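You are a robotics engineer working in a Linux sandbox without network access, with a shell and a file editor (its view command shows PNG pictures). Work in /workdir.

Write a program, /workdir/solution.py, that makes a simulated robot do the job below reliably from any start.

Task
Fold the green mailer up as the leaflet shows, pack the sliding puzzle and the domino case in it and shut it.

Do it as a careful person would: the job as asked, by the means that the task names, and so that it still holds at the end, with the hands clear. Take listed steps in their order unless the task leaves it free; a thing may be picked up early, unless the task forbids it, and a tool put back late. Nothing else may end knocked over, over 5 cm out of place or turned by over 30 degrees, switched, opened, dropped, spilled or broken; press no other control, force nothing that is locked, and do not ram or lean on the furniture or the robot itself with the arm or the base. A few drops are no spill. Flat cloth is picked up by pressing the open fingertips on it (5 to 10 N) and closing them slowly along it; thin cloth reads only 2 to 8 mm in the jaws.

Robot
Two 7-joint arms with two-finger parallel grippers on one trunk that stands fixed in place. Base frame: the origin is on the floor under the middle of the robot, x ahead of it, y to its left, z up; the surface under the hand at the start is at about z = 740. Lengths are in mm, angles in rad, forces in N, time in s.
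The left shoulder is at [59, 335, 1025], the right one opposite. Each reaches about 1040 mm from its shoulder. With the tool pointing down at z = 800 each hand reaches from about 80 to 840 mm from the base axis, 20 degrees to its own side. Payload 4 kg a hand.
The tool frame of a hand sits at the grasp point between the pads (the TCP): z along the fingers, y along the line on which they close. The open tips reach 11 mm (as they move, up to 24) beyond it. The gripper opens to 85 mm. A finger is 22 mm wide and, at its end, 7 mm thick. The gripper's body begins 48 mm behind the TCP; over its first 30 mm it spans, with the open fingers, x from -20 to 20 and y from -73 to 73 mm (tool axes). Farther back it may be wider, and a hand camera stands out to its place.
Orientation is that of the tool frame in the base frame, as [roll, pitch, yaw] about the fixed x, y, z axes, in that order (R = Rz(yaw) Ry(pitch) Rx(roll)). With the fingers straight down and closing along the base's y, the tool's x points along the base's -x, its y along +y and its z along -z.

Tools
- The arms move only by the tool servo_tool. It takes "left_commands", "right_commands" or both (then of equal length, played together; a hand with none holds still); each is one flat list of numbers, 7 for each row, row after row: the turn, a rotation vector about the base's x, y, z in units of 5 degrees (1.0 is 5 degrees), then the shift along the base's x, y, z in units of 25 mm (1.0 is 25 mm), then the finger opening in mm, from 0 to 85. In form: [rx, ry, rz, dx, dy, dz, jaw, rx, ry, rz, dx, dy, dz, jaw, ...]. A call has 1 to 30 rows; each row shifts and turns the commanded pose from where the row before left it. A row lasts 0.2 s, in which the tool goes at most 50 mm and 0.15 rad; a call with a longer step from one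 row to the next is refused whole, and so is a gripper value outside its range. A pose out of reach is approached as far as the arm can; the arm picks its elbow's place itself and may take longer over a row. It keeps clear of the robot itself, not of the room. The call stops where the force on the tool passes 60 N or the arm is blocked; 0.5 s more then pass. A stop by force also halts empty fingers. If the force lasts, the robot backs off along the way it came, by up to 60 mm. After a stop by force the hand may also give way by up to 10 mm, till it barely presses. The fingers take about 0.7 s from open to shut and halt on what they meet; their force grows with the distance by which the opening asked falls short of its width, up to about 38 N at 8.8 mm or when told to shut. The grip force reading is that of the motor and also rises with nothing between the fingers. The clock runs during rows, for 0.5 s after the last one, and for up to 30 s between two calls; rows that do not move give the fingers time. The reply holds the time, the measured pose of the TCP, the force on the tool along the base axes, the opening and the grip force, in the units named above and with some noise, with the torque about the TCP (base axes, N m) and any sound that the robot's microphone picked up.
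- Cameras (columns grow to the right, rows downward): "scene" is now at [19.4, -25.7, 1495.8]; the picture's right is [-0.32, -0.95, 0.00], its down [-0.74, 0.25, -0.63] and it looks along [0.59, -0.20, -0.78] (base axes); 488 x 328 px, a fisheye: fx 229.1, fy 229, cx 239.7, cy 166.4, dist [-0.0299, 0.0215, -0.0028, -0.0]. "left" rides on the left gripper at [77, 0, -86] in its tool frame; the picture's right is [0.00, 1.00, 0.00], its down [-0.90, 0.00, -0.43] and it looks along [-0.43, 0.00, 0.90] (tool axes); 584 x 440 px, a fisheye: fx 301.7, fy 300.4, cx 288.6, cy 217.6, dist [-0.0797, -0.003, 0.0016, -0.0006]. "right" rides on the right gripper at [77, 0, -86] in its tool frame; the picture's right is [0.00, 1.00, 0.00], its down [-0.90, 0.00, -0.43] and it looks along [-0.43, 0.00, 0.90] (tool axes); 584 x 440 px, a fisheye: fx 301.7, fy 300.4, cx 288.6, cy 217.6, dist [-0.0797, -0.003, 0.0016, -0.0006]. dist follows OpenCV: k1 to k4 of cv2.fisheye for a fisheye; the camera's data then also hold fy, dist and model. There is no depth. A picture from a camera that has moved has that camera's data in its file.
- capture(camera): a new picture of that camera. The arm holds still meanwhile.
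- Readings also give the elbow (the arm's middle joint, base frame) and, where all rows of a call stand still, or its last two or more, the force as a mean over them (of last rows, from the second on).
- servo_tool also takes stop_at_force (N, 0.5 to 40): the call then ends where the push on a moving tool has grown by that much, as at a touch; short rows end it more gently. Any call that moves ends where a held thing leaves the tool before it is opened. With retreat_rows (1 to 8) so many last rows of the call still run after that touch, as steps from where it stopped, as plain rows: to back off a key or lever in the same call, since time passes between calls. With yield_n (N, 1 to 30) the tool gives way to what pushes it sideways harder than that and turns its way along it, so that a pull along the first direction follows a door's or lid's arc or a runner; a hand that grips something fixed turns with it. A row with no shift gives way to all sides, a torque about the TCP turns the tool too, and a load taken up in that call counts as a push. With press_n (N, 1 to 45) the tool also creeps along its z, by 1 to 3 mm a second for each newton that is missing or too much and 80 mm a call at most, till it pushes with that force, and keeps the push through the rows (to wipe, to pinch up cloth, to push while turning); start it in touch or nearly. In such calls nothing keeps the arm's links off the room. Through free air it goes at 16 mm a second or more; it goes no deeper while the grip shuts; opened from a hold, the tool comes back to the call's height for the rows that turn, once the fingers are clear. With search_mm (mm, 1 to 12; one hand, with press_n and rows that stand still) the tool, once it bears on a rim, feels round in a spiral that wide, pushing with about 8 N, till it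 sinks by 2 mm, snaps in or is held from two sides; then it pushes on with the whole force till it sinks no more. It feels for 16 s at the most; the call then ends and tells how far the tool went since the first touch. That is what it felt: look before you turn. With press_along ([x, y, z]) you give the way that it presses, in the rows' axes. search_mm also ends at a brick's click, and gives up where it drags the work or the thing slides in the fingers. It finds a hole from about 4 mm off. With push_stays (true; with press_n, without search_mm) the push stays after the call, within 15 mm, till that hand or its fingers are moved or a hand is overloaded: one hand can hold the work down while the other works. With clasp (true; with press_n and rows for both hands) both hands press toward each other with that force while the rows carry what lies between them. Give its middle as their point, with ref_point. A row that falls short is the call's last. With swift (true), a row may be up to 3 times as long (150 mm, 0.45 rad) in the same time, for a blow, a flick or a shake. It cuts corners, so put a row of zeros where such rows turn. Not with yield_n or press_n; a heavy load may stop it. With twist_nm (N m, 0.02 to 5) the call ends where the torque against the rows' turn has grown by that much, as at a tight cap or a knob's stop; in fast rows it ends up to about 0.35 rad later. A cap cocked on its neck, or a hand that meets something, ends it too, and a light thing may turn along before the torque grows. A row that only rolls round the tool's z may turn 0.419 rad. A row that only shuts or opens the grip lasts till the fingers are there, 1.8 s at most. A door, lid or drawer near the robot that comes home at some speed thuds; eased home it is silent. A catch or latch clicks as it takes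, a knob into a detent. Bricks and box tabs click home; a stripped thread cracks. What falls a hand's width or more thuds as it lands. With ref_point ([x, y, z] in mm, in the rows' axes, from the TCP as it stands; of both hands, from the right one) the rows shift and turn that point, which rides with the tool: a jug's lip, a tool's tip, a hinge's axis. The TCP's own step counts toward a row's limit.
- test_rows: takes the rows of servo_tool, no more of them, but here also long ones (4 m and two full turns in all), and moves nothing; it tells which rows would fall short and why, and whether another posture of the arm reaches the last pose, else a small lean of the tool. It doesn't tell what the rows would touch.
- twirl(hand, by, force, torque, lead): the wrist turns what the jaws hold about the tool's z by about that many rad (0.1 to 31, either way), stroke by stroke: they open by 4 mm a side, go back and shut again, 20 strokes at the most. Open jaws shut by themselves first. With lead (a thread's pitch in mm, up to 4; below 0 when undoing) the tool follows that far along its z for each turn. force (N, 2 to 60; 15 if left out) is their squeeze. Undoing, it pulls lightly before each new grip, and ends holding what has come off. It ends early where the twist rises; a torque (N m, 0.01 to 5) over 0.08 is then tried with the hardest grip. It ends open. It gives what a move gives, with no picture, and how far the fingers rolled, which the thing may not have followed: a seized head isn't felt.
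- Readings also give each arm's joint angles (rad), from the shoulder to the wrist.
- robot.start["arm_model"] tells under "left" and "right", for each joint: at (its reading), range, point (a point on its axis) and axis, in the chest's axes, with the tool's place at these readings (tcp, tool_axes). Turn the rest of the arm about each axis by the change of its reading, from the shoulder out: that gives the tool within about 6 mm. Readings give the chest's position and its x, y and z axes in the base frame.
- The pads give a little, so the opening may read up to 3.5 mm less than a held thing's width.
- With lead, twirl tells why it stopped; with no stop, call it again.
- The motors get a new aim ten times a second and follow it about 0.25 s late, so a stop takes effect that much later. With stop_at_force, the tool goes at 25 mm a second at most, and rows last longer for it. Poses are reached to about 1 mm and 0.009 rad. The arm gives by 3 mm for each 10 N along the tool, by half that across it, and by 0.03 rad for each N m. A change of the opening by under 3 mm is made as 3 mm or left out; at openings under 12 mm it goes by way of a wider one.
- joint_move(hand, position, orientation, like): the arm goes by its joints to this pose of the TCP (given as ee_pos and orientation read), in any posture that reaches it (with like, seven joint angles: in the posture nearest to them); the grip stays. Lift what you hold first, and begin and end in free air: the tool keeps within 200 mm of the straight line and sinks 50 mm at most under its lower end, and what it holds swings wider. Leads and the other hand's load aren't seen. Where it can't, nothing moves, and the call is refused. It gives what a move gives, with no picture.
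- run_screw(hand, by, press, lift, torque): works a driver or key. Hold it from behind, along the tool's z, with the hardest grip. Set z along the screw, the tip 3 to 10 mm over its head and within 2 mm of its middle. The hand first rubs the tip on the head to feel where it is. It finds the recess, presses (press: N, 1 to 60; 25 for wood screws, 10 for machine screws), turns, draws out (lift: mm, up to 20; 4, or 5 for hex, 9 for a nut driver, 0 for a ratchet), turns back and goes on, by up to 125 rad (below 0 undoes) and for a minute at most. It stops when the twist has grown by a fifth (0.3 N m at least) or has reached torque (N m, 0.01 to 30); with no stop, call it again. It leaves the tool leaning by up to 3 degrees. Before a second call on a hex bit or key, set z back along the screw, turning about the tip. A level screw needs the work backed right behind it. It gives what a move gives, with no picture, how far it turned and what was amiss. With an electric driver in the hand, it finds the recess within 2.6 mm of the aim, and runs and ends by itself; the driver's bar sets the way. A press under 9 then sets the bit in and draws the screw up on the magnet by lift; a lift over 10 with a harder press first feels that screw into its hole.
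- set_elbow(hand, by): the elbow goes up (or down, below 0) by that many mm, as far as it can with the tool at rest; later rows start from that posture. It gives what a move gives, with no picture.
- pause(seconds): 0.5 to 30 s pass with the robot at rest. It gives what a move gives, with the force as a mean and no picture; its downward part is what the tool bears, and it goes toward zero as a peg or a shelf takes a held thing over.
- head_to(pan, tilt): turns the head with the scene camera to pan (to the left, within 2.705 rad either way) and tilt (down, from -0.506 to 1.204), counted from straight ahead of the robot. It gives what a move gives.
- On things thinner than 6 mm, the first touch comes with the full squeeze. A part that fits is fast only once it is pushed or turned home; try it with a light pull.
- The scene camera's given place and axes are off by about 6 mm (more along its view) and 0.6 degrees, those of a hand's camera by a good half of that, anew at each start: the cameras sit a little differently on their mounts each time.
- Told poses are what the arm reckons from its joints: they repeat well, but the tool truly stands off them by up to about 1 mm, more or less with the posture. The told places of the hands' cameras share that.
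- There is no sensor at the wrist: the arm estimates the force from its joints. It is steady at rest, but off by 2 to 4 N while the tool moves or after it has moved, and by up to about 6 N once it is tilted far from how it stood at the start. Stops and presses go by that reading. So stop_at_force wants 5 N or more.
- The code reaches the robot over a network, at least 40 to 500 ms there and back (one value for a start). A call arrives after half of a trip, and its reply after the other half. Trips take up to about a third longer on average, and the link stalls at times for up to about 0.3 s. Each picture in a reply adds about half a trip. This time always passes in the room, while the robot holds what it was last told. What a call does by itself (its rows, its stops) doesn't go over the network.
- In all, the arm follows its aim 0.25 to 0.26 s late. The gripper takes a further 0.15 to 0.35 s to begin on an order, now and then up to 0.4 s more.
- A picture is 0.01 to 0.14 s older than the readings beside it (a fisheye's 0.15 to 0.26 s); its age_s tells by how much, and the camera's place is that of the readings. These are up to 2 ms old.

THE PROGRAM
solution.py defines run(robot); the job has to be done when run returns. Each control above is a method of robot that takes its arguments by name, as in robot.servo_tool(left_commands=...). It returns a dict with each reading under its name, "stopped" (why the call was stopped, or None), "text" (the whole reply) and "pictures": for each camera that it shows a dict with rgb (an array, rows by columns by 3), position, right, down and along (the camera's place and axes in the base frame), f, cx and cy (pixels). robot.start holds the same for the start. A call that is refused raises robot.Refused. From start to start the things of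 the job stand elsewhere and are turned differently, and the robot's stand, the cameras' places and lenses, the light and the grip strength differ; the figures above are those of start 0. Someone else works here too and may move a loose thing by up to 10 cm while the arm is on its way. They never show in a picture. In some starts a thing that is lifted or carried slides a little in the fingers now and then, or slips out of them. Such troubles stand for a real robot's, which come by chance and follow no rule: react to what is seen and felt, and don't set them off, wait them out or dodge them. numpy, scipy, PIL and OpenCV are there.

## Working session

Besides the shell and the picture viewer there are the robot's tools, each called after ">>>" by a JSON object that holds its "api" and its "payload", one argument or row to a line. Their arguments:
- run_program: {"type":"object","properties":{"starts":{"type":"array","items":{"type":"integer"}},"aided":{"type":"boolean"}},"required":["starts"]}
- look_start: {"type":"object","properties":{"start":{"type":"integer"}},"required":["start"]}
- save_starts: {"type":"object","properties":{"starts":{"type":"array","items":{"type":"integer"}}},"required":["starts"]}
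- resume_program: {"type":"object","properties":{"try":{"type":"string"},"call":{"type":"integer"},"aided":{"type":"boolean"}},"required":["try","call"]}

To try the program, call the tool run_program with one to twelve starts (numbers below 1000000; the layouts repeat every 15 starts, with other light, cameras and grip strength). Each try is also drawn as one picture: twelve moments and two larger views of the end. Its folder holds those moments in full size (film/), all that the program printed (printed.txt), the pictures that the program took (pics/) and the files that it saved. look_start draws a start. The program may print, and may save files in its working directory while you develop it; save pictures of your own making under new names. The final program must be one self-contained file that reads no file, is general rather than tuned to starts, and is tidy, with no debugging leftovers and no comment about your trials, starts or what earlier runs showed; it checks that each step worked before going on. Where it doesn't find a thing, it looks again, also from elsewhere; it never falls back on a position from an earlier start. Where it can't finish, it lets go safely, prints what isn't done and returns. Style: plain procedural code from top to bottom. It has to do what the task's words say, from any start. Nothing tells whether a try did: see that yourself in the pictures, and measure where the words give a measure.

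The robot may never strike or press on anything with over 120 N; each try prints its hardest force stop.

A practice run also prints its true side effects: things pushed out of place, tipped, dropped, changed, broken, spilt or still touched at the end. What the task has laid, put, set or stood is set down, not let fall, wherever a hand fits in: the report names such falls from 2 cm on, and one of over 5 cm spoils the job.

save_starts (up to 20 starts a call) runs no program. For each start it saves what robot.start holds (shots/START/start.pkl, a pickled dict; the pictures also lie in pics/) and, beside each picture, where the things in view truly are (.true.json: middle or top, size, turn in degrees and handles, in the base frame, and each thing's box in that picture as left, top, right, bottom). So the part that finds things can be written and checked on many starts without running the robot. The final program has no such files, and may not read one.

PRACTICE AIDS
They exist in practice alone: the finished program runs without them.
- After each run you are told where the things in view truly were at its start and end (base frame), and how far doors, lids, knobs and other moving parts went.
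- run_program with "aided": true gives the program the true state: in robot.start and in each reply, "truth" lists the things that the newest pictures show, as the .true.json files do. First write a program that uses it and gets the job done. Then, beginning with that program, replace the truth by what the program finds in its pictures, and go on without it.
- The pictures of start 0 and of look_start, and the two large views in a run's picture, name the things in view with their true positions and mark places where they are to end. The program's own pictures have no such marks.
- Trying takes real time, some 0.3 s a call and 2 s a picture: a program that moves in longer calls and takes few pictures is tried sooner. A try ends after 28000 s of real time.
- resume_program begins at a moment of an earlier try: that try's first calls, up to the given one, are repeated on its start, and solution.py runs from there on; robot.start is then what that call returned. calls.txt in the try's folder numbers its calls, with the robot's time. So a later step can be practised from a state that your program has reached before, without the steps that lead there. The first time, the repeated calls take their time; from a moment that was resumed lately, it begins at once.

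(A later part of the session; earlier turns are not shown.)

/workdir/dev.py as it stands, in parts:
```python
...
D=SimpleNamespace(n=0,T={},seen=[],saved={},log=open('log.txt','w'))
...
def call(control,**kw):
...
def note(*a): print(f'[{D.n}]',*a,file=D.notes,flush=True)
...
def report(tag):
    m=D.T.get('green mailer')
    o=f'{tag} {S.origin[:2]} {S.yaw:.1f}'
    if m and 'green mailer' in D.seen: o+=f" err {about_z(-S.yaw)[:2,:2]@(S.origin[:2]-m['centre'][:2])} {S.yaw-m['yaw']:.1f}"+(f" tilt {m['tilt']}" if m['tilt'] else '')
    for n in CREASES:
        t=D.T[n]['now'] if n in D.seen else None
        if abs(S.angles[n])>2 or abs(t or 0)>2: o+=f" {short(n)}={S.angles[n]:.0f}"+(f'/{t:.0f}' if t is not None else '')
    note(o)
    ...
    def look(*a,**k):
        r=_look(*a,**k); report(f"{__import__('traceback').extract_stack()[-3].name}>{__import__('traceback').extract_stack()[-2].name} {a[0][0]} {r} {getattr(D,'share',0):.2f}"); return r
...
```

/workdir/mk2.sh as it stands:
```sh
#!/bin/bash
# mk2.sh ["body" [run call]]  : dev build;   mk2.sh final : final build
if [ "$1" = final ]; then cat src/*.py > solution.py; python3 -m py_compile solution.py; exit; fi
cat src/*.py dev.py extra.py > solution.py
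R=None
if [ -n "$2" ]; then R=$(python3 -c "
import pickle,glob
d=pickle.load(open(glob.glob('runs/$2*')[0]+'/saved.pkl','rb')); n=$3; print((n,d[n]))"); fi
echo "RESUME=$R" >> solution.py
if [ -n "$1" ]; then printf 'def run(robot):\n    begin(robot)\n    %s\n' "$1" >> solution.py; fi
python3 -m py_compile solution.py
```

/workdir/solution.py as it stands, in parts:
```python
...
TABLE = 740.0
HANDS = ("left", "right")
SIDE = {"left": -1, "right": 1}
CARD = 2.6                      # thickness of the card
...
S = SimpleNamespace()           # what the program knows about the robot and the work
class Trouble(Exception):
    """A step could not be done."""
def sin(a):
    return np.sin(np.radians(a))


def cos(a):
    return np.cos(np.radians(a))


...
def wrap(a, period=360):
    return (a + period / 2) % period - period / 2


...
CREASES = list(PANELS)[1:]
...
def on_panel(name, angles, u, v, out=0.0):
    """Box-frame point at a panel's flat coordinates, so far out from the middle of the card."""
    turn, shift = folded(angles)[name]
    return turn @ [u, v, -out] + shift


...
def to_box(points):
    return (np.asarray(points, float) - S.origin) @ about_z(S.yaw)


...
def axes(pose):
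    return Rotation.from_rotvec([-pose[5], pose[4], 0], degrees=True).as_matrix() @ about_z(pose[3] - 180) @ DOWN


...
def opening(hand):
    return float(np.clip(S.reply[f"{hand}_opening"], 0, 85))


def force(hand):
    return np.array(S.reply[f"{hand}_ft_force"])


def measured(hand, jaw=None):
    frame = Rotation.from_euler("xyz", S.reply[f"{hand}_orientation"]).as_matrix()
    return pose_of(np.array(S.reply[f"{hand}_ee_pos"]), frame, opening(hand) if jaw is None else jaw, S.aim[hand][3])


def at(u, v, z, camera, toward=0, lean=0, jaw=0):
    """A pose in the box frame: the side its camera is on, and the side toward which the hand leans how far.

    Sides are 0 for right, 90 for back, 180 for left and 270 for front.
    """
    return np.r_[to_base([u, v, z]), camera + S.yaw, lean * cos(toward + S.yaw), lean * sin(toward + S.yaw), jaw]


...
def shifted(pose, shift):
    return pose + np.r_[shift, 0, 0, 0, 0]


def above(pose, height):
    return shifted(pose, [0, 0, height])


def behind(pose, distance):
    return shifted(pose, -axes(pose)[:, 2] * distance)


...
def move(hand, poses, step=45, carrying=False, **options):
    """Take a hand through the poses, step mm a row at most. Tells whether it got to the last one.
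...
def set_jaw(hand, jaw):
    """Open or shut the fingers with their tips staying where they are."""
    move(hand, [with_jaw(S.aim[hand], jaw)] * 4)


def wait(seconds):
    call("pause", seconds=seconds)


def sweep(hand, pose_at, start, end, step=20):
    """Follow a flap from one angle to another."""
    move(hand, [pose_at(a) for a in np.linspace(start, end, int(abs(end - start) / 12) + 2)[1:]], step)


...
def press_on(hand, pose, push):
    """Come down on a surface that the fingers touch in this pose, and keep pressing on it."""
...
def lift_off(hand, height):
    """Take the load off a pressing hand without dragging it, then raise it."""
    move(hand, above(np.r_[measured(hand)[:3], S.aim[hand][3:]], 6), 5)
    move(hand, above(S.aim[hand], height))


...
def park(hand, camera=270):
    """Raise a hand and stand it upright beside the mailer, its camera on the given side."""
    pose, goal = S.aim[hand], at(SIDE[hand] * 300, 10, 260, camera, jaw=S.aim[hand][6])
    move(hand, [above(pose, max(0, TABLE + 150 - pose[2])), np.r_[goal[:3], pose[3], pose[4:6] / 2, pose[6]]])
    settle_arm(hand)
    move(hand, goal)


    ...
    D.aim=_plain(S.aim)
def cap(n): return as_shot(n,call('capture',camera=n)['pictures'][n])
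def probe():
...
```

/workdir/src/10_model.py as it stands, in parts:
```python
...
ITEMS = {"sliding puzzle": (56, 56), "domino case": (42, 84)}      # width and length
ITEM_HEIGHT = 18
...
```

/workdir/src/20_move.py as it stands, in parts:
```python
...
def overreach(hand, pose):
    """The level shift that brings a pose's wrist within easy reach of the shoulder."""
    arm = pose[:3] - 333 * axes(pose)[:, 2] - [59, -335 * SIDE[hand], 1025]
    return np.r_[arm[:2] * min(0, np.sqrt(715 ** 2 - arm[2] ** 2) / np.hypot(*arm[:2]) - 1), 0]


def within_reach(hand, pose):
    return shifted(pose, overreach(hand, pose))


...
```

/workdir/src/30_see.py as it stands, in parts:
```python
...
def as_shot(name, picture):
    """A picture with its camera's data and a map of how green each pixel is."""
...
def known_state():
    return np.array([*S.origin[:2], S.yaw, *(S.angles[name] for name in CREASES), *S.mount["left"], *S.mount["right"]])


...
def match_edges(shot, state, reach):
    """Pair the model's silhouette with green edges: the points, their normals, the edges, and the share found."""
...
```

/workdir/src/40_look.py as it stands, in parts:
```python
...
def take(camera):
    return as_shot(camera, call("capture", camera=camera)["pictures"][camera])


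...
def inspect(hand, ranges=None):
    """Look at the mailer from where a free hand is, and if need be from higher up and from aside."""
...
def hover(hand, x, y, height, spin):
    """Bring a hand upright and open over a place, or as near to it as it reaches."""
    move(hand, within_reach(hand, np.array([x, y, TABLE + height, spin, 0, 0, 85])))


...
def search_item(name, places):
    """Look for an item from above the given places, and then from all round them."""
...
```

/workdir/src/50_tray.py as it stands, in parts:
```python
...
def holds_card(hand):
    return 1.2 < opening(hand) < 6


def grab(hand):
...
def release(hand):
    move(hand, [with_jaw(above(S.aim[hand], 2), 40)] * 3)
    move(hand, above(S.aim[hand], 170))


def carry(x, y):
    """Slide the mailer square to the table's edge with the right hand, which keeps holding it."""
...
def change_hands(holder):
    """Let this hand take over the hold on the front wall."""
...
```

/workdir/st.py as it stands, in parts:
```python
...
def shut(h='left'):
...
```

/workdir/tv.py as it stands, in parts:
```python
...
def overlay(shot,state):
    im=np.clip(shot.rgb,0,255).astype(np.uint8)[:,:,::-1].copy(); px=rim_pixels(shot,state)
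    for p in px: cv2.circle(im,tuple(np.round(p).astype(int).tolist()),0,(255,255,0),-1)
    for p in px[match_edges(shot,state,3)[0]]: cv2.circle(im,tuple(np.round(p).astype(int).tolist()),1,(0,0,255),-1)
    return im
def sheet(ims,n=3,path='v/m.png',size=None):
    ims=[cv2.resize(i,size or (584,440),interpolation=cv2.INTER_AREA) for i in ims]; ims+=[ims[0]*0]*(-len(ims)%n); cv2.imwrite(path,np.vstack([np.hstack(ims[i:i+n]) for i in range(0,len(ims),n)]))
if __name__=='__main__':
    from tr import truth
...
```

```bash
cd /workdir && cat > src/60_pack.py <<'E'
# ---------------------------------------------------------------- packing

def grasp_pose(name):
    """The best pose, down at the table, for taking an item across its width.

    The hand leans toward its camera, as it must in the box to keep off the lid, and further where reach needs it.
    """
    x, y, yaw = S.items[name]
    to_shoulder = np.array([59 - x, -335 - y]) / np.hypot(59 - x, -335 - y)
    choices = []
    for turn in (0, 90, 180, 270) if name == "sliding puzzle" else (90, 270):
        spin = 40 + wrap(yaw + turn - 40)
        side = np.array([cos(spin), sin(spin)])
        for extra in range(25):
            pose = np.r_[x, y, TABLE, spin, 12 * side + extra * to_shoulder, ITEMS[name][0] + 22]
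            if not overreach("right", above(pose, 80)).any():
                break
        cost = 8 * extra + 0.1 * abs(spin - 130) + 200 * (pose[4:6] @ side < 9)
        cost += max(0, 230 - np.linalg.norm([x, y] + 110 * side - S.origin[:2]))
        for other in S.items.values():
            gaps = [np.linalg.norm([x, y] + way * 45 * axes(pose)[:2, 1] - other[:2]) for way in (1, -1)]
            cost += 0 if other is S.items[name] else 3 * max(0, 80 - min(gaps))
        choices.append((cost, pose))
    return min(choices, key=lambda choice: choice[0])[1]


def holds_item(name):
    return abs(opening("right") - ITEMS[name][0] + 1) < 3.5


def feel_down(pose):
    """Lower the right hand toward a pose until it touches. Tells how far above the pose that was."""
    move("right", above(pose, 16), 5, stop_at_force=8) and move("right", above(pose, -3), 2, stop_at_force=8)
    return measured("right")[2] - pose[2]


def pick(name):
    """Take an item off the board or the table. Tells how far the hand leans toward its camera."""
    for _ in range(6):
        x, y, _ = S.items[name]
        hover("right", x - 10, y, 150, 180)
        found = find_item(take("right"), name, x, y, 130, ITEM_HEIGHT + 3)
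        S.items[name] = search_item(name, [(x, y)]) if found is None else found
        pose = grasp_pose(name)
        move("right", [within_reach("right", above(pose, 150)), above(pose, 80)])
        found = find_item(take("right"), name, *pose[:2], 30, ITEM_HEIGHT + 4)
        if found is not None and np.linalg.norm(found[:2] - pose[:2]) < 12:
            pose[:4] = *found[:2], TABLE, pose[3] + wrap(found[2] - pose[3], 90)
            frame = axes(pose)
            pose[2] += 11 * abs(frame[2, 0]) + (pose[6] / 2 + 5) * abs(frame[2, 1])
            move("right", above(pose, 32), 25)
            clearance = feel_down(pose)
            if clearance < 10:
                move("right", above(pose, max(clearance, 0) + 3), 5)
                set_jaw("right", ITEMS[name][0] - 7)
                if holds_item(name):
                    return pose[4] * cos(pose[3]) + pose[5] * sin(pose[3])
                set_jaw("right", pose[6])
        move("right", within_reach("right", above(S.aim["right"], 120)))
    raise Trouble(f"the {name} can't be picked up")


def packing_pose(u, v, z, pitch, roll, jaw):
    return at(u, v, z, 270, np.degrees(np.arctan2(-pitch, roll)), np.hypot(pitch, roll), jaw)


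def set_down(name, pose):
    """Lower a held item until it rests, let go and draw back; unless it meets something on the way."""
    if feel_down(pose) > 16 and holds_item(name):
        move("right", above(pose, 90), 20, carrying=True)
        return False
    move("right", above(np.r_[measured("right")[:3], S.aim["right"][3:]], 0.5))
    set_jaw("right", ITEMS[name][0] + 6)
    move("right", behind(S.aim["right"], 90), 20)
    return True


def carry_in(name, pitch, u, roll):
    """Bring the held item low to the mailer, see how it sits in the fingers, and set it down inside at u."""
    jaw = S.aim["right"][6]
    beside = packing_pose(250, 10, 50, pitch, 0, jaw)
    lifted = within_reach("right", above(S.aim["right"], 40))
    if not (move("right", [lifted, packing_pose(310, 10, 50, pitch, 0, jaw), beside], 25, carrying=True)
            and holds_item(name)):
        return
    held = find_item(take("right"), name, *beside[:2], 20, 50 + ITEM_HEIGHT - 5)
    if held is not None:
        goal = packing_pose(u, 3 - to_box([*held[:2], 0])[1] + 10, 7 + roll / 3, pitch, roll, jaw)
        over = [packing_pose(170, 0, 95, pitch, 0, jaw), above(goal, 88)]
        if not move("right", over, 25, carrying=True) or set_down(name, goal):
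            return
        move("right", over[0], 25, carrying=True)
    set_down(name, above(beside, -45))


def in_box(name):
    """Where an item lies in the mailer, as u, v and turn; None if it isn't seen there."""
    move("right", [above(S.aim["right"], max(0, TABLE + 100 - S.aim["right"][2])), packing_pose(10, 0, 130, 12, 5, 85)])
    inspect("right")
    found = find_item(take("right"), name, *S.origin[:2], 60, ITEM_HEIGHT + CARD)
    if found is None:
        return None
    u, v, _ = to_box([*found[:2], 0])
    return (u, v, wrap(found[2] - S.yaw, 90)) if abs(u) < 65 and abs(v) < 35 else None


def pack(name, u, roll):
    for _ in range(5):
        carry_in(name, pick(name), u, roll)
        x, y = S.aim["right"][:2]
        place = in_box(name)
        if place:
            del S.items[name]
            return place
        S.items[name] = search_item(name, [(x, min(y, 0))])
    raise Trouble(f"the {name} doesn't get into the mailer")


def pack_puzzle():
    """Set the puzzle down in the mailer and push it to the right, short of where the lid's wing comes in."""
    carry(S.edge + 80, 200)
    release("right")
    move("left", at(-300, 10, 260, 270))
    u, v, _ = pack("sliding puzzle", 13, 0)
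    for _ in range(3):
        if u > 30:
            return
        start = packing_pose(u - 28 - 24, v, 9, 12, 8, 0)
        move("right", [above(start, 90), above(start, 80), above(start, 20)], 25)
        move("right", [start, packing_pose(33 - 28 - 14, v, 9, 12, 8, 0)], 4)
        move("right", [start, above(start, 90)], 20)
        u, v, _ = in_box("sliding puzzle") or (0, 0, 0)
    raise Trouble("the puzzle doesn't slide aside")


def pack_domino_case():
    """The hand only gets near enough to the left wall by leaning away from it."""
    pack("domino case", -35, 13)


E
cat > src/70_lid.py <<'E'
# ---------------------------------------------------------------- the lid

def fold_wing(hand):
    """Crimp a wing against the upright lid between the open fingers."""
    s, name = SIDE[hand], f"{hand} wing"

    def crimp(u, v, jaw):
        return at(s * u, v + jaw / 2, 124, 270 - 90 * s, 90 - 90 * s, 75, jaw)

    path = [crimp(*key) for key in ((120, 82, 0), (118, 52, 0), (106, 30, 14), (88, 14, 58), (66, 11, 56),
                                    (48, 21, 39), (37, 36, 21.5), (33, 46.5, 10))]
    for dwell in (3, 15, 15):
        park(hand, 270 - 90 * s)
        move(hand, [above(behind(path[0], 60), 40), path[0]])
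        move(hand, path[1:], 10)
        wait(dwell)
        move(hand, crimp(50, -8, 72), 15)
        move(hand, behind(S.aim[hand], 110))
        S.angles[name] = 99
        move(hand, at(150 * s, -60, 200, 270, 90 - 90 * s, 15))
        inspect(hand, {name: (0, 110)})
        if S.angles[name] > 88:
            return
    raise Trouble(f"the {name} doesn't stay folded")


def fold_wings():
    park("right", 0)
    grab("right")
    carry(max(575, S.edge + 70), 160)
    fold_wing("left")
    change_hands("left")
    fold_wing("right")
    release("left")
    park("left", 360)


def lid_point(name, lid, tuck, v, out=0.0):
    """The v and z of a point on the lid or its tuck flap."""
    return on_panel(name, {"back wall": 90, "lid": lid, "tuck": tuck}, 0, v, out)[1:]


def over_lid(v, z, lean, jaw):
    """A pose over the mailer's middle, the fingers closing from front to back, by the tip of the front one."""
    return at(0, v + jaw / 2 * cos(lean), z + jaw / 2 * sin(lean), 360, 270, lean, jaw)


def steady_mailer():
    """Hold the mailer down by the top of its right wall, with the camera facing the lid's side."""
    park("right", 180)
    inspect("right")
    pose = at(86.5, -4, 65.8, 180, 0, 78, 60)
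    pose = shifted(pose, 11 * axes(pose)[:, 0])
    move("right", above(behind(pose, 30), 40))
    press_on("right", pose, 14)


def bend_tuck():
    """Pinch the tuck flap and bend it forward. It has to keep some spring, which holds the lid shut."""
    def pinch(lid, tuck, jaw=0):
        return at(0, *lid_point("tuck", lid, tuck, 247), 360, 270, lid + tuck, jaw)

    steady_mailer()
    for _ in range(3):
        lid, tuck = S.angles["lid"], S.angles["tuck"]
        move("left", [at(-150, 70, 290, 360, jaw=60), behind(pinch(lid, tuck, 60), 80), pinch(lid, tuck, 60)])
        move("left", [pinch(lid, tuck, jaw) for jaw in (30, 10, 0, 0, 0, 0)])
        if holds_card("left"):
            sweep("left", lambda a: pinch(-25 * a / 118, a), tuck, 118, 15)
            wait(4)
            move("left", [pinch(-20, 95), pinch(-10, 72)], 15)
            S.angles.update(lid=-6, tuck=67)
        set_jaw("left", 40)
        move("left", behind(S.aim["left"], 60))
        if look("right", {"lid": (-20, 20), "tuck": (0, 90)}) and S.angles["tuck"] > 52:
            return
    raise Trouble("the tuck flap doesn't stay bent")


def shut_lid():
    """Bring the lid down with the back finger while the front one steers the tuck flap inside the front wall."""
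    def on_lid(lid, from_edge, lean, jaw):
        v, z = lid_point("lid", lid, 0, 223 - from_edge, CARD / 2)
        return over_lid(v - jaw * cos(lean), z - jaw * sin(lean), lean, jaw)

    def on_both(lid, tuck):
        front = lid_point("tuck", lid, tuck, 261, CARD / 2)
        span = lid_point("lid", lid, tuck, 188, CARD / 2) - front
        return over_lid(*front, np.degrees(np.arctan2(span[1], span[0])), np.linalg.norm(span))

    for _ in range(3):
        move("left", [at(0, -40, 260, 360, 270, 45, 85), over_lid(15, 245, 0, 85), over_lid(15, 154, 0, 85)])
        move("left", [on_lid(0, 16, 0, 85), on_lid(20, 20, 0, 85), on_lid(38, 28, -4, 85), on_lid(52, 35, -12, 85)], 12)
        for stretch in ([(52, 66), (52, 88), (52, 110)], [(59, 110)], [(67, 109)]):
            move("left", [on_both(*angles) for angles in stretch], 6)
        move("left", on_lid(70, 35, 20, 62), 6)
        move("left", over_lid(-82, 72, 5, 60), 8)
        move("left", over_lid(-84, 62, 0, 60), 3)
        move("left", above(S.aim["left"], 150))
        S.angles.update(lid=90, tuck=90)
        wait(3)
        inspect("left", {"lid": (50, 90), "tuck": (55, 90)})
        if S.angles["lid"] > 85:
            lift_off("right", 20)
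            move("right", behind(S.aim["right"], 60))
            return
    raise Trouble("the lid doesn't stay shut")


E
cat > src/90_run.py <<'E'
# ---------------------------------------------------------------- the job

def begin(robot):
    S.robot, S.reply, S.clicks = robot, robot.start, 0
    S.aim = dict.fromkeys(HANDS, np.array([0, 0, 0, 180.0]))
    S.aim = {hand: measured(hand) for hand in HANDS}
    S.mount = {hand: np.zeros(6) for hand in HANDS}
    S.origin, S.yaw, S.angles = np.array([570, 150, TABLE]), -90.0, dict.fromkeys(CREASES, 0.0)


def clear_hands():
    for hand in HANDS:
        park(hand)


STEPS = [("find the mailer and the items", survey), ("start the back crease", start_back_crease),
         ("fold the back wall", fold_back_wall), ("fold the front wall", fold_front_wall),
         ("fold the ears in", fold_all_ears), ("fold the side walls", fold_side_walls),
         ("pack the sliding puzzle", pack_puzzle), ("pack the domino case", pack_domino_case),
         ("fold the lid's wings", fold_wings), ("bend the tuck flap", bend_tuck), ("shut the lid", shut_lid),
         ("clear the hands", clear_hands)]


def run(robot):
    begin(robot)
    for index, (_, step) in enumerate(STEPS):
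        try:
            step()
        except (Trouble, robot.Refused) as trouble:
            print(f"Stopped because {trouble}. Not done:", ", ".join(what for what, _ in STEPS[index:]))
            return
    print("The mailer is folded, packed and shut.")
E
cat > extra.py <<'E'

def steps(a,b=99):
    for what,step in STEPS[a:b]:
        note('=====',what,'t',S.reply['t'])
        try: step()
        except (Trouble,S.robot.Refused) as e:
            import traceback; note('TROUBLE',e,[f'{f.name}:{f.lineno}' for f in traceback.extract_tb(e.__traceback__)]); print('TROUBLE',e)
            for h in HANDS: note(h,S.reply[h+'_joint angles'],S.aim[h])
            call('capture',camera='scene'); report('end'); return
    call('capture',camera='scene'); report('end')
_find_item=find_item
def find_item(shot,name,*a):
    r=_find_item(shot,name,*a); t=D.T.get(name)
    note('item',name,f'{S.best:.2f}',r,(f"err {np.r_[r[:2]-t['centre'][:2],wrap(r[2]-t['yaw'],90)]} z {t['centre'][2]} tilt {t['tilt']}" if r is not None and t and name in D.seen else t and (t['centre'],t['tilt'],name in D.seen))); return r
_feel=feel_down
def feel_down(pose):
    r=_feel(pose); note('feel',round(r,1),force('right'),opening('right')); return r
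E
python3 - <<'E'
s=open('/workdir/dev.py').read()
s=s[:s.index('def cap(n)')]
open('/workdir/dev.py','w').write(s)
E
./mk2.sh "steps(0)"; python3 -c "import pyflakes" 2>&1; wc -l solution.py
```

```text
Traceback (most recent call last):
  File "<string>", line 1, in <module>
    import pyflakes
ModuleNotFoundError: No module named 'pyflakes'
1311 solution.pyTraceback (most recent call last):
  File "<stdin>", line 2, in <module>
ValueError: substring not found
```

>>> {"api": "run_program", "payload": {
  "starts": [4,0,13],
  "aided": true
}}

```text
start 4: the program ran to its end; ended at 274 s after 120 calls; force stops 0; side effects: order box front is still touched; picture: runs/045_start4/film.png
truly, at the start (base frame, mm): green mailer middle [556.0, 120.0, 741.0], turned -83.0 degrees; sliding puzzle middle [480.0, -189.0, 754.0], turned -114.0 degrees; green mailer inside top [560.0, 120.0, 743.0], turned -83.0 degrees; domino case middle [573.0, -239.0, 754.0], turned -121.0 degrees; order board middle [529.0, -215.0, 742.0], turned -118.0 degrees; green mailer left outer wall middle [542.0, 239.0, 741.0], turned to -0.0 degrees (shut 90.0, open 0.0); green mailer left front ear middle [459.0, 218.0, 741.0], turned to -0.0 degrees (shut 90.0, open 0.0); green mailer front wall middle [471.0, 109.0, 741.0], turned to 0.0 degrees (shut 90.0, open 0.0); green mailer left wall top middle [537.0, 274.0, 741.0], turned to 0.0 degrees (shut 90.0, open 0.0); green mailer left back ear middle [627.0, 238.0, 741.0], turned to 0.0 degrees (shut 90.0, open 0.0); green mailer left inner wall middle [533.0, 308.0, 741.0], turned to 0.0 degrees (shut 90.0, open 0.0); green mailer back wall middle [642.0, 131.0, 741.0], turned to -0.0 degrees (shut 90.0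, open 0.0); green mailer right inner wall middle [580.0, -68.0, 741.0], turned to 0.0 degrees (shut 90.0, open 0.0); green mailer right wall top middle [575.0, -34.0, 741.0], turned to 0.0 degrees (shut 90.0, open 0.0); green mailer right front ear middle [486.0, 1.0, 741.0], turned to -0.0 degrees (shut 90.0, open 0.0); green mailer right outer wall middle [571.0, 1.0, 741.0], turned to -0.0 degrees (shut 90.0, open 0.0)
truly, at the end (base frame, mm): green mailer middle [437.0, 198.0, 742.0], turned -90.0 degrees; sliding puzzle middle [480.0, -189.0, 754.0], turned -114.0 degrees; green mailer inside top [441.0, 198.0, 743.0], turned -90.0 degrees; domino case middle [573.0, -239.0, 754.0], turned -121.0 degrees; green mailer front wall middle [383.0, 198.0, 773.0], turned to 89.8 degrees (shut 90.0, open 0.0); green mailer right front ear middle [376.0, 90.0, 772.0], turned to -15.3 degrees (shut 90.0, open 0.0); green mailer right outer wall middle [437.0, 78.0, 742.0], turned to 0.0 degrees (shut 90.0, open 0.0); green mailer back wall middle [497.0, 198.0, 773.0], turned to 80.3 degrees (shut 90.0, open 0.0); green mailer left front ear middle [377.0, 306.0, 772.0], turned to -15.3 degrees (shut 90.0, open 0.0); green mailer right back ear middle [502.0, 89.0, 770.0], turned to -13.0 degrees (shut 90.0, open 0.0); green mailer lid middle [512.0, 198.0, 856.0], turned to -0.4 degrees (shut 90.0, open 0.0); green mailer right wall top middle [437.0, 43.0, 742.0], turned to 0.0 degrees (shut 90.0, open 0.0); green mailer right lid wing middle [511.0, 98.0, 856.0], turned to 0.1 degrees (shut 90.0, open 0.0); green mailer left outer wall middle [438.0, 318.0, 742.0], turned to 0.2 degrees (shut 90.0, open 0.0); green mailer right inner wall middle [437.0, 9.0, 742.0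], turned to -0.0 degrees (shut 90.0, open 0.0); green mailer left back ear middle [502.0, 306.0, 770.0], turned to -11.7 degrees (shut 90.0, open 0.0)
truly, parts that move: green mailer left outer wall turns from 90 (shut) to 0 (open) degrees: -0 at the start, -0 to 0.4 on the way, 0.2 at the end; green mailer left front ear turns from 90 (shut) to 0 (open) degrees: -0 at the start, -31.4 to -0 on the way, -15.3 at the end; green mailer front wall turns from 90 (shut) to 0 (open) degrees: 0 at the start, 0 to 147.8 on the way, 89.8 at the end; green mailer left wall top turns from 90 (shut) to 0 (open) degrees: 0 at the start, 0 to 0 on the way, 0 at the end; green mailer left back ear turns from 90 (shut) to 0 (open) degrees: 0 at the start, -27.6 to 0.1 on the way, -11.7 at the end; green mailer left inner wall turns from 90 (shut) to 0 (open) degrees: 0 at the start, 0 to 0 on the way, 0 at the end; green mailer back wall turns from 90 (shut) to 0 (open) degrees: -0 at the start, -0 to 146.3 on the way, 80.3 at the end; green mailer right inner wall turns from 90 (shut) to 0 (open) degrees: 0 at the start, 0 to 0 on the way, -0 at the end
TROUBLE the mailer can't be made out

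start 0: the program ran to its end; ended at 490 s after 231 calls; force stops 0; side effects: order box front is still touched; picture: runs/045_start0/film.png
truly, at the start (base frame, mm): green mailer middle [533.0, 84.0, 741.0], turned -123.0 degrees; sliding puzzle middle [554.0, -200.0, 754.0], turned 170.0 degrees; green mailer inside top [536.0, 82.0, 743.0], turned -123.0 degrees; domino case middle [528.0, -302.0, 754.0], turned 163.0 degrees; order board middle [540.0, -253.0, 742.0], turned 166.0 degrees; green mailer left front ear middle [521.0, 221.0, 741.0], turned to -0.0 degrees (shut 90.0, open 0.0); green mailer front wall middle [461.0, 131.0, 741.0], turned to 0.0 degrees (shut 90.0, open 0.0); green mailer left outer wall middle [598.0, 184.0, 741.0], turned to -0.0 degrees (shut 90.0, open 0.0); green mailer left wall top middle [617.0, 214.0, 741.0], turned to 0.0 degrees (shut 90.0, open 0.0); green mailer left inner wall middle [636.0, 242.0, 741.0], turned to 0.0 degrees (shut 90.0, open 0.0); green mailer right inner wall middle [430.0, -75.0, 741.0], turned to 0.0 degrees (shut 90.0, open 0.0); green mailer right back ear middle [544.0, -54.0, 741.0], turned to 0.0 degrees (shut 90.0, open 0.0); green mailer right lid wing middle [621.0, -93.0, 741.0], turned to 0.0 degrees (shut 90.0, open 0.0); green mailer right wall top middle [448.0, -46.0, 741.0], turned to 0.0 degrees (shut 90.0, open 0.0); green mailer left back ear middle [663.0, 129.0, 741.0], turned to 0.0 degrees (shut 90.0, open 0.0); green mailer right front ear middle [402.0, 39.0, 741.0], turned to -0.0 degrees (shut 90.0, open 0.0)
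truly, at the end (base frame, mm): green mailer middle [436.0, 199.0, 742.0], turned -89.0 degrees; sliding puzzle middle [554.0, -200.0, 754.0], turned 170.0 degrees; green mailer inside top [440.0, 199.0, 743.0], turned -89.0 degrees; domino case middle [528.0, -302.0, 754.0], turned 163.0 degrees; green mailer front wall middle [381.0, 198.0, 773.0], turned to 89.8 degrees (shut 90.0, open 0.0); green mailer left front ear middle [404.0, 283.0, 772.0], turned to 91.6 degrees (shut 90.0, open 0.0); green mailer left back ear middle [470.0, 283.0, 775.0], turned to 91.7 degrees (shut 90.0, open 0.0); green mailer left outer wall middle [434.0, 319.0, 742.0], turned to 0.4 degrees (shut 90.0, open 0.0); green mailer back wall middle [495.0, 200.0, 773.0], turned to 80.8 degrees (shut 90.0, open 0.0); green mailer right front ear middle [406.0, 114.0, 772.0], turned to 89.5 degrees (shut 90.0, open 0.0); green mailer right inner wall middle [437.0, 101.0, 809.0], turned to 71.3 degrees (shut 90.0, open 0.0); green mailer left wall top middle [434.0, 354.0, 742.0], turned to -0.0 degrees (shut 90.0, open 0.0); green mailer lid middle [509.0, 200.0, 856.0], turned to -0.5 degrees (shut 90.0, open 0.0); green mailer right back ear middle [472.0, 113.0, 775.0], turned to 87.6 degrees (shut 90.0, open 0.0); green mailer right outer wall middle [437.0, 91.0, 767.0], turned to 51.8 degrees (shut 90.0, open 0.0); green mailer left lid wing middle [508.0, 300.0, 856.0], turned to 1.3 degrees (shut 90.0, open 0.0)
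truly, parts that move: green mailer left front ear turns from 90 (shut) to 0 (open) degrees: -0 at the start, -38 to 161.2 on the way, 91.6 at the end; green mailer front wall turns from 90 (shut) to 0 (open) degrees: 0 at the start, 0 to 149.3 on the way, 89.8 at the end; green mailer left outer wall turns from 90 (shut) to 0 (open) degrees: -0 at the start, -0 to 0.8 on the way, 0.4 at the end; green mailer left wall top turns from 90 (shut) to 0 (open) degrees: 0 at the start, 0 to 0 on the way, -0 at the end; green mailer left inner wall turns from 90 (shut) to 0 (open) degrees: 0 at the start, 0 to 0 on the way, 0 at the end; green mailer right inner wall turns from 90 (shut) to 0 (open) degrees: 0 at the start, 0 to 119.5 on the way, 71.3 at the end; green mailer right back ear turns from 90 (shut) to 0 (open) degrees: 0 at the start, -13.1 to 158.9 on the way, 87.6 at the end; green mailer right lid wing turns from 90 (shut) to 0 (open) degrees: 0 at the start, 0 to 0.1 on the way, 0 at the end
TROUBLE the right side wall doesn't lock

start 13: the program ran to its end; ended at 203 s after 79 calls; force stops 0; side effects: none; picture: runs/045_start13/film.png
truly, at the start (base frame, mm): green mailer middle [593.0, 260.0, 741.0], turned -105.0 degrees; sliding puzzle middle [735.0, -13.0, 754.0], turned -144.0 degrees; green mailer inside top [597.0, 259.0, 743.0], turned -105.0 degrees; domino case middle [790.0, -102.0, 754.0], turned -151.0 degrees; green mailer left front ear middle [539.0, 387.0, 741.0], turned to -0.0 degrees (shut 90.0, open 0.0); green mailer front wall middle [510.0, 282.0, 741.0], turned to 0.0 degrees (shut 90.0, open 0.0); green mailer left outer wall middle [624.0, 376.0, 741.0], turned to -0.0 degrees (shut 90.0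, open 0.0); green mailer left wall top middle [633.0, 410.0, 741.0], turned to 0.0 degrees (shut 90.0, open 0.0); green mailer left inner wall middle [641.0, 443.0, 741.0], turned to 0.0 degrees (shut 90.0, open 0.0); green mailer right front ear middle [484.0, 176.0, 741.0], turned to -0.0 degrees (shut 90.0, open 0.0); green mailer left back ear middle [703.0, 344.0, 741.0], turned to 0.0 degrees (shut 90.0, open 0.0); green mailer back wall middle [677.0, 238.0, 741.0], turned to -0.0 degrees (shut 90.0, open 0.0); green mailer right outer wall middle [563.0, 144.0, 741.0], turned to -0.0 degrees (shut 90.0, open 0.0); green mailer right wall top middle [554.0, 110.0, 741.0], turned to 0.0 degrees (shut 90.0, open 0.0); green mailer right back ear middle [647.0, 133.0, 741.0], turned to 0.0 degrees (shut 90.0, open 0.0); green mailer left lid wing middle [784.0, 313.0, 741.0], turned to 0.0 degrees (shut 90.0, open 0.0)
truly, at the end (base frame, mm): green mailer middle [526.0, 201.0, 741.0], turned -65.0 degrees; sliding puzzle middle [735.0, -13.0, 754.0], turned -144.0 degrees; green mailer inside top [529.0, 203.0, 743.0], turned -65.0 degrees; domino case middle [790.0, -102.0, 754.0], turned -151.0 degrees; green mailer left lid wing middle [541.0, 318.0, 857.0], turned to 1.3 degrees (shut 90.0, open 0.0); green mailer front wall middle [448.0, 165.0, 742.0], turned to 1.1 degrees (shut 90.0, open 0.0); green mailer left back ear middle [537.0, 325.0, 771.0], turned to -12.0 degrees (shut 90.0, open 0.0); green mailer left front ear middle [403.0, 265.0, 742.0], turned to -0.0 degrees (shut 90.0, open 0.0); green mailer right front ear middle [494.0, 67.0, 742.0], turned to -0.0 degrees (shut 90.0, open 0.0); green mailer left inner wall middle [447.0, 373.0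, 742.0], turned to -0.0 degrees (shut 90.0, open 0.0); green mailer left wall top middle [461.0, 342.0, 742.0], turned to 0.0 degrees (shut 90.0, open 0.0); green mailer left outer wall middle [476.0, 310.0, 742.0], turned to 0.0 degrees (shut 90.0, open 0.0); green mailer lid middle [583.0, 227.0, 857.0], turned to -0.3 degrees (shut 90.0, open 0.0); green mailer back wall middle [577.0, 224.0, 773.0], turned to 86.2 degrees (shut 90.0, open 0.0); green mailer right outer wall middle [575.0, 92.0, 742.0], turned to 0.0 degrees (shut 90.0, open 0.0); green mailer right lid wing middle [624.0, 136.0, 857.0], turned to 0.1 degrees (shut 90.0, open 0.0)
truly, parts that move: green mailer left front ear turns from 90 (shut) to 0 (open) degrees: -0 at the start, -0 to -0 on the way, -0 at the end; green mailer front wall turns from 90 (shut) to 0 (open) degrees: 0 at the start, 0 to 4.1 on the way, 1.1 at the end; green mailer left outer wall turns from 90 (shut) to 0 (open) degrees: -0 at the start, -0 to 0.1 on the way, 0 at the end; green mailer left wall top turns from 90 (shut) to 0 (open) degrees: 0 at the start, 0 to 0 on the way, 0 at the end; green mailer left inner wall turns from 90 (shut) to 0 (open) degrees: 0 at the start, 0 to 0 on the way, -0 at the end; green mailer right front ear turns from 90 (shut) to 0 (open) degrees: -0 at the start, -0 to -0 on the way, -0 at the end; green mailer left back ear turns from 90 (shut) to 0 (open) degrees: 0 at the start, -27.5 to 0.1 on the way, -12 at the end; green mailer back wall turns from 90 (shut) to 0 (open) degrees: -0 at the start, -0 to 146.2 on the way, 86.2 at the end
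TROUBLE the right hand was stopped: out of reach
```

```bash
cd /workdir; for s in 4 0 13; do echo "=== $s"; cut -c1-230 runs/045_start$s/notes.txt; done; tail -30 runs/045_start13/log.txt | cut -c1-250; tail -25 dev.py
```

```text
=== 4
[0] ===== find the mailer and the items t 0.0
[19] item sliding puzzle 0.86 [ 480.2 -185.    64.5] err [ 0.2  4.  -1.5] z 754.0 tilt 0
[21] item domino case 0.97 [ 571.5 -236.7  238. ] err [-1.5  2.3 -1. ] z 754.0 tilt 0
[22] ===== start the back crease t 40.1
[24] view_from_above>inspect l True 0.78 [556.6 120.6] -83.5 err [-0.5  0.7] -0.5
[35] view_from_above>inspect l True 0.78 [523.1 217.9] -86.1 err [-0.8  1.2] -0.1
[41] view_from_above>inspect l True 0.85 [500.1 188.5] -68.1 err [-1.3  0.6] -0.1
[50] view_from_above>inspect l True 0.82 [483.5 199.9] -68.9 err [-0.7  0.8] -0.9
[66] start_back_crease>inspect l True 1.00 [481.9 198.9] -68.9 err [-0.9  0.2] -0.9 bw=37/37
[66] ===== fold the back wall t 129.0
[85] view_from_above>inspect l True 0.11 [481.4 198.4] -68.8 err [-0.2  0.6] -0.8 bw=99/86 lbe=-13/-12 rbe=-13/-13
[85] ===== fold the front wall t 189.9
[104] view_from_above>inspect l True 0.69 [487.6 201. ] -67.6 err [-0.7  0.9] -0.6 fw=87/88 bw=101/84 lfe=-14/-15 lbe=-16/-12 rfe=-14/-15 rbe=-16/-13
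[104] ===== fold the ears in t 249.3
[109] grab>inspect r True 0.14 [487.4 201.1] -67.5 err [-0.8  0.8] -0.5 fw=87/88 bw=102/84 lfe=-15/-15 lbe=-16/-12 rfe=-16/-15 rbe=-14/-13
[115] carry>inspect l False 0.31 [436.5 200. ] -90.0 err [-2.  -0.5] 0.0 fw=90/90 bw=102/81 lfe=-15/-15 lbe=-16 rfe=-16/-15 rbe=-14/-13
[117] carry>inspect l False 0.15 [436.5 200. ] -90.0 err [-2.  -0.5] 0.0 fw=90/90 bw=102/80 lfe=-15/-15 lbe=-16/-12 rfe=-16/-15 rbe=-14/-13
[119] carry>inspect l False 0.36 [436.5 200. ] -90.0 err [-2.  -0.5] 0.0 fw=90/90 bw=102/80 lfe=-15/-15 lbe=-16/-12 rfe=-16/-15 rbe=-14/-13
[119] TROUBLE the mailer can't be made out ['steps:1295', 'fold_all_ears:929', 'carry:801', 'inspect:555']
[119] left [-1.422, 0.695, -1.82, 1.866, 0.67, 1.492, 2.613] [ 356.5  430.  1000.   180.     0.     0.     0. ]
[119] right [1.011, 0.803, 0.187, 1.597, -0.618, 0.585, -1.976] [381.9 178.  770.  -90.    0.  -18.    0. ]
[120] end [436.5 200. ] -90.0 err [-2.  -0.5] 0.0 fw=90/90 bw=102/80 lfe=-15/-15 lbe=-16/-12 rfe=-16/-15 rbe=-14/-13
=== 0
[0] ===== find the mailer and the items t 0.0
[19] item sliding puzzle 0.91 [ 554.4 -200.1   80.5] err [ 0.4 -0.1  0.5] z 754.0 tilt 0
[21] item domino case 0.98 [ 529.1 -301.8  164. ] err [1.1 0.2 1. ] z 754.0 tilt 0
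[22] ===== start the back crease t 38.0
[24] view_from_above>inspect l True 0.81 [531.7  83.9] -122.7 err [ 0.8 -1.1] 0.3
[35] view_from_above>inspect l True 0.83 [533.3 242.5] -125.4 err [ 0.6 -1.7] 0.6
[42] view_from_above>inspect l True 0.92 [454.4 210.3] -86.3 err [0.7 0.3] 0.7
[48] view_from_above>inspect l True 0.86 [429.3 182.8] -67.4 err [-0.1 -0.7] 0.6
[58] view_from_above>inspect l True 0.71 [482.7 199.3] -67.1 err [-0.8 -1.1] -0.1
[74] start_back_crease>inspect l True 1.00 [481.7 198.7] -67.0 err [-1.2 -0.9] -0.0 bw=36/36
[74] ===== fold the back wall t 146.4
[93] view_from_above>inspect l True 0.90 [482.5 198.9] -66.9 err [-0.1 -0.5] 0.1 bw=86/86 lbe=-13/-13 rbe=-12/-13
[93] ===== fold the front wall t 200.2
[112] view_from_above>inspect l True 0.91 [487.5 201.4] -65.4 err [-0.5 -0.3] 0.6 fw=87/89 bw=84/84 lfe=-16/-19 lbe=-13/-13 rfe=-16/-19 rbe=-13/-13
[112] ===== fold the ears in t 255.3
[117] grab>inspect r True 0.80 [488.4 203.2] -65.4 err [-1.8  1.2] 0.6 fw=90/89 bw=85/84 lfe=-20/-19 lbe=-12/-13 rfe=-19/-19 rbe=-12/-13
[123] carry>inspect l True 0.35 [436.8 199. ] -89.2 err [0.  1.8] 0.8 fw=91/90 bw=82/82 lfe=-20/-19 lbe=-13 rfe=-20/-19 rbe=-12/-13
[137] fold_ears>inspect l True 0.28 [436.7 198.6] -89.5 err [0.4 1.7] 0.5 fw=91/90 bw=74/73 lfe=92/92 lbe=93/92 rfe=-19/-19 rbe=-13/-13
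[149] grab>inspect l True 0.82 [434.4 199.4] -89.5 err [-0.4 -0.6] 0.5 fw=91/89 bw=74/74 lfe=92/92 lbe=92/92 rfe=-20/-19 rbe=-13/-13
[166] fold_ears>inspect r True 0.60 [433.2 199.7] -88.8 err [-0.7 -2.8] 0.2 fw=90/90 bw=73/74 lfe=92/92 lbe=93/92 rfe=92/95 rbe=92/90
[171] ===== fold the side walls t 383.0
[182]   ! roll_wall stopped in row 9 (right hand): the held thing left the tool; the commanded pose is now the measured one
[193] fold_side_wall>inspect r False 0.38 [433.2 199.7] -88.8 err [-0.7 -2.8] 0.2 fw=90/90 bw=73/82 lfe=92/92 lbe=93/92 rfe=92/90 rbe=92/88 row=90 rwt=90/38 riw=90/66
[195] fold_side_wall>inspect r True 0.15 [434.4 200.1] -88.8 err [-1.1 -1.6] 0.2 fw=90/90 bw=81/82 lfe=92/92 lbe=93/92 rfe=92/90 rbe=92/88 row=52/51 rwt=90 riw=80/66
[210] fold_side_wall>inspect r False 0.40 [434.4 200.1] -88.8 err [-1.1 -1.6] 0.2 fw=90/90 bw=81/81 lfe=92/92 lbe=93/92 rfe=92/90 rbe=92/87 row=90 rwt=90/38 riw=90/70
[212] fold_side_wall>inspect r True 0.18 [434.4 201. ] -88.7 err [-2.  -1.6] 0.3 fw=90/90 bw=80/81 lfe=92/92 lbe=94/92 rfe=92/90 rbe=92/87 row=52/52 rwt=80 riw=84/70
[228] fold_side_wall>inspect r False 0.36 [434.4 201. ] -88.7 err [-2.  -1.6] 0.3 fw=90/90 bw=80/81 lfe=92/92 lbe=94/92 rfe=92/90 rbe=92/88 row=90 rwt=90/37 riw=90/71
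[230] fold_side_wall>inspect r True 0.16 [434.1 198.2] -88.9 err [ 0.8 -1.9] 0.1 fw=91/90 bw=81/81 lfe=92/92 lbe=94/92 rfe=92/90 rbe=92/88 row=54/52 rwt=76 riw=89/71
[230] TROUBLE the right side wall doesn't lock ['steps:1295', 'fold_side_walls:946', 'fold_side_wall:923']
[230] left [-0.396, 0.627, -0.559, 2.257, 0.007, 0.309, -1.656] [379.6 220.8 770.  450.5  -0.2  18.    0. ]
[230] right [1.089, 0.398, 0.609, 1.595, 2.642, -1.127, -0.311] [408.3  30.3 980.  181.3   0.3 -15.    0. ]
[231] end [434.1 198.2] -88.9 err [ 0.8 -1.9] 0.1 fw=91/90 bw=81/81 lfe=92/92 lbe=94/92 rfe=92/90 rbe=92/88 row=54/52 rwt=76 riw=89/71
=== 13
[0] ===== find the mailer and the items t 0.0
[19] item sliding puzzle 0.86 [734.7 -14.1  36.5] err [-0.3 -1.1  0.5] z 754.0 tilt 0
[21] item domino case 0.96 [ 791.4 -102.2  209. ] err [ 1.4 -0.2  0. ] z 754.0 tilt 0
[22] ===== start the back crease t 69.7
[24] view_from_above>inspect l True 0.81 [592.5 260.8] -104.7 err [-0.7 -0.7] 0.3
[31] view_from_above>inspect l True 0.89 [540.7 211.3] -69.5 err [-0.3 -0.2] 0.5
[37] view_from_above>inspect l True 0.80 [537.1 201.8] -65.3 err [ 2.  -0.8] -0.3
[47] view_from_above>inspect l True 0.80 [527.  201.6] -65.7 err [-0.6  0.2] 0.3
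[63] start_back_crease>inspect l True 1.00 [525.6 200.9] -65.6 err [-0.1 -0.4] 0.4 bw=36/36
[63] ===== fold the back wall t 153.4
[78]   ! fold_back_wall right hand out of reach, approached as far as the arm can: row 4 (row 4: the arm would meet the robot's body; 
[78] TROUBLE the right hand was stopped: out of reach ['steps:1295', 'fold_back_wall:721', 'move:238']
[78] left [-1.042, 1.894, -1.85, 1.021, 0.71, 1.621, 2.302] [576.4 390.6 825.2 228.1  -3.   73.4   0. ]
[78] right [1.634, 0.86, 0.611, 2.019, -0.766, -0.377, 3.023] [445.8 163.2 832.6 204.4 -49.1 -22.5   0. ]
[79] end [525.6 200.9] -65.6 err [-0.1 -0.4] -0.6 bw=36/86 lbe=0/-12
right joints allow a turn about the tool's z of: [6.283, -1.571]
chest position: [0.2, 0.1, 1024.7]
chest axes: [[1.0, 0.0, 0.0], [0.0, 1.0, 0.0], [0.0, 0.0, 1.0]]
head pan, tilt: [0.415, 0.963]
== 78 servo_tool steps>fold_back_wall {'right_commands': [0.0, 0.0, 0.0, -0.7369011817036971, -0.3338939136779379, 1.087785252292474, 85.0, 0.0, 0.0, 0.0, -0.
t: 202.4
left_ee_pos: [575.7, 414.0, 831.6]
left_orientation: [-1.976, -0.754, -2.814]
left_ft_force: [-1.9, -1.1, 0.1]
left_wrist_torque: [0.23, -0.03, 0.2]
left_opening: 0.0
left_finger_force: 35.8
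left_joint angles: [-1.042, 1.894, -1.85, 1.021, 0.71, 1.621, 2.302]
left_elbow: [251.1, 682.9, 896.9]
right_ee_pos: [428.1, 155.1, 846.7]
right_orientation: [3.138, 0.943, -2.717]
right_ft_force: [-2.1, -2.1, -2.3]
right_wrist_torque: [0.37, -0.56, 0.13]
right_opening: 85.2
right_finger_force: 0.0
right_joint angles: [1.634, 0.86, 0.611, 2.019, -0.766, -0.377, 3.023]
right_elbow: [46.1, -9.0, 1296.0]
right hand out of reach, approached as far as the arm can: row 4 (row 4: the arm would meet the robot's body; short by 34.0 mm and 0.0 rad)
right joints allow a turn about the tool's z of: [6.283, 0.0]
chest position: [0.2, 0.1, 1024.7]
chest axes: [[1.0, 0.0, 0.0], [0.0, 1.0, 0.0], [0.0, 0.0, 1.0]]
head pan, tilt: [0.415, 0.963]
!! right hand out of reach, approached as far as the arm can: row 4 (row 4: the arm would meet the robot's body; short by 34.0 mm and 0.0 rad)
== 79 capture steps {'camera': 'scene'}
taken
D.notes=open('notes.txt','w')
def short(n): return ''.join(w[0] for w in n.split()) if ' ' in n else n
def report(tag):
    m=D.T.get('green mailer')
    o=f'{tag} {S.origin[:2]} {S.yaw:.1f}'
    if m and 'green mailer' in D.seen: o+=f" err {about_z(-S.yaw)[:2,:2]@(S.origin[:2]-m['centre'][:2])} {S.yaw-m['yaw']:.1f}"+(f" tilt {m['tilt']}" if m['tilt'] else '')
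    for n in CREASES:
        t=D.T[n]['now'] if n in D.seen else None
        if abs(S.angles[n])>2 or abs(t or 0)>2: o+=f" {short(n)}={S.angles[n]:.0f}"+(f'/{t:.0f}' if t is not None else '')
    note(o)
def show(tag,*hs): note(tag,*[f"| {h[0]} {to_box(measured(h)[:3])} F {force(h)@about_z(S.yaw)} op {opening(h)}" for h in hs or HANDS])
if 'look' in globals():
    _look=look
    def look(*a,**k):
        r=_look(*a,**k); report(f"{__import__('traceback').extract_stack()[-3].name}>{__import__('traceback').extract_stack()[-2].name} {a[0][0]} {r} {getattr(D,'share',0):.2f}"); return r
    _fit=fit
    def fit(*a,**k):
        r=_fit(*a,**k); D.share=r[1]; return r
_begin=begin
def begin(robot):
    _begin(robot)
    if RESUME:
        D.n=RESUME[0]
        for k,v in RESUME[1].items(): setattr(S,k,_back(v))
    D.aim=_plain(S.aim)
```

```bash
cd /workdir && cat > ov.py <<'E'
"""ov.py RUN call... : overlay of the truth model on the captures"""
from tv import *
def back(x):
    if isinstance(x,tuple) and len(x)==2 and x[0]=='A': return np.array(x[1])
    if isinstance(x,dict): return {k:back(v) for k,v in x.items()}
    return x
def load(run,c):
    n,p,T,seen,snap=pickle.load(open(glob.glob(f'runs/{run}/cap{int(c):03d}.pkl')[0],'rb'))
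    for k,v in snap.items(): setattr(S,k,back(v))
    S.mount.setdefault('scene',np.zeros(6))
    est=known_state(); tr=est.copy(); m=T.get('green mailer')
    if m:
        tr[:3]=*m['centre'][:2],m['yaw']
        for i,nm in enumerate(CREASES):
            if nm in T: tr[3+i]=T[nm]['now']
    return as_shot(n,p),est,tr,T,seen
if __name__=='__main__':
    ims=[]
    for a in sys.argv[1:]:
        if 'start' in a: run=a; continue
        shot,est,tr,T,seen=load(run,a); im=overlay(shot,tr); sh=match_edges(shot,tr,4)[3]
        cv2.putText(im,f'{run[:3]}/{a} {sh:.2f}',(5,20),0,0.7,(0,255,255),2); ims.append(im)
    sheet(ims,min(3,len(ims)))
E
python3 ov.py 045_start4 85 104 109 115 045_start0 93 123 137 166 193
```

```text
(no output)
```

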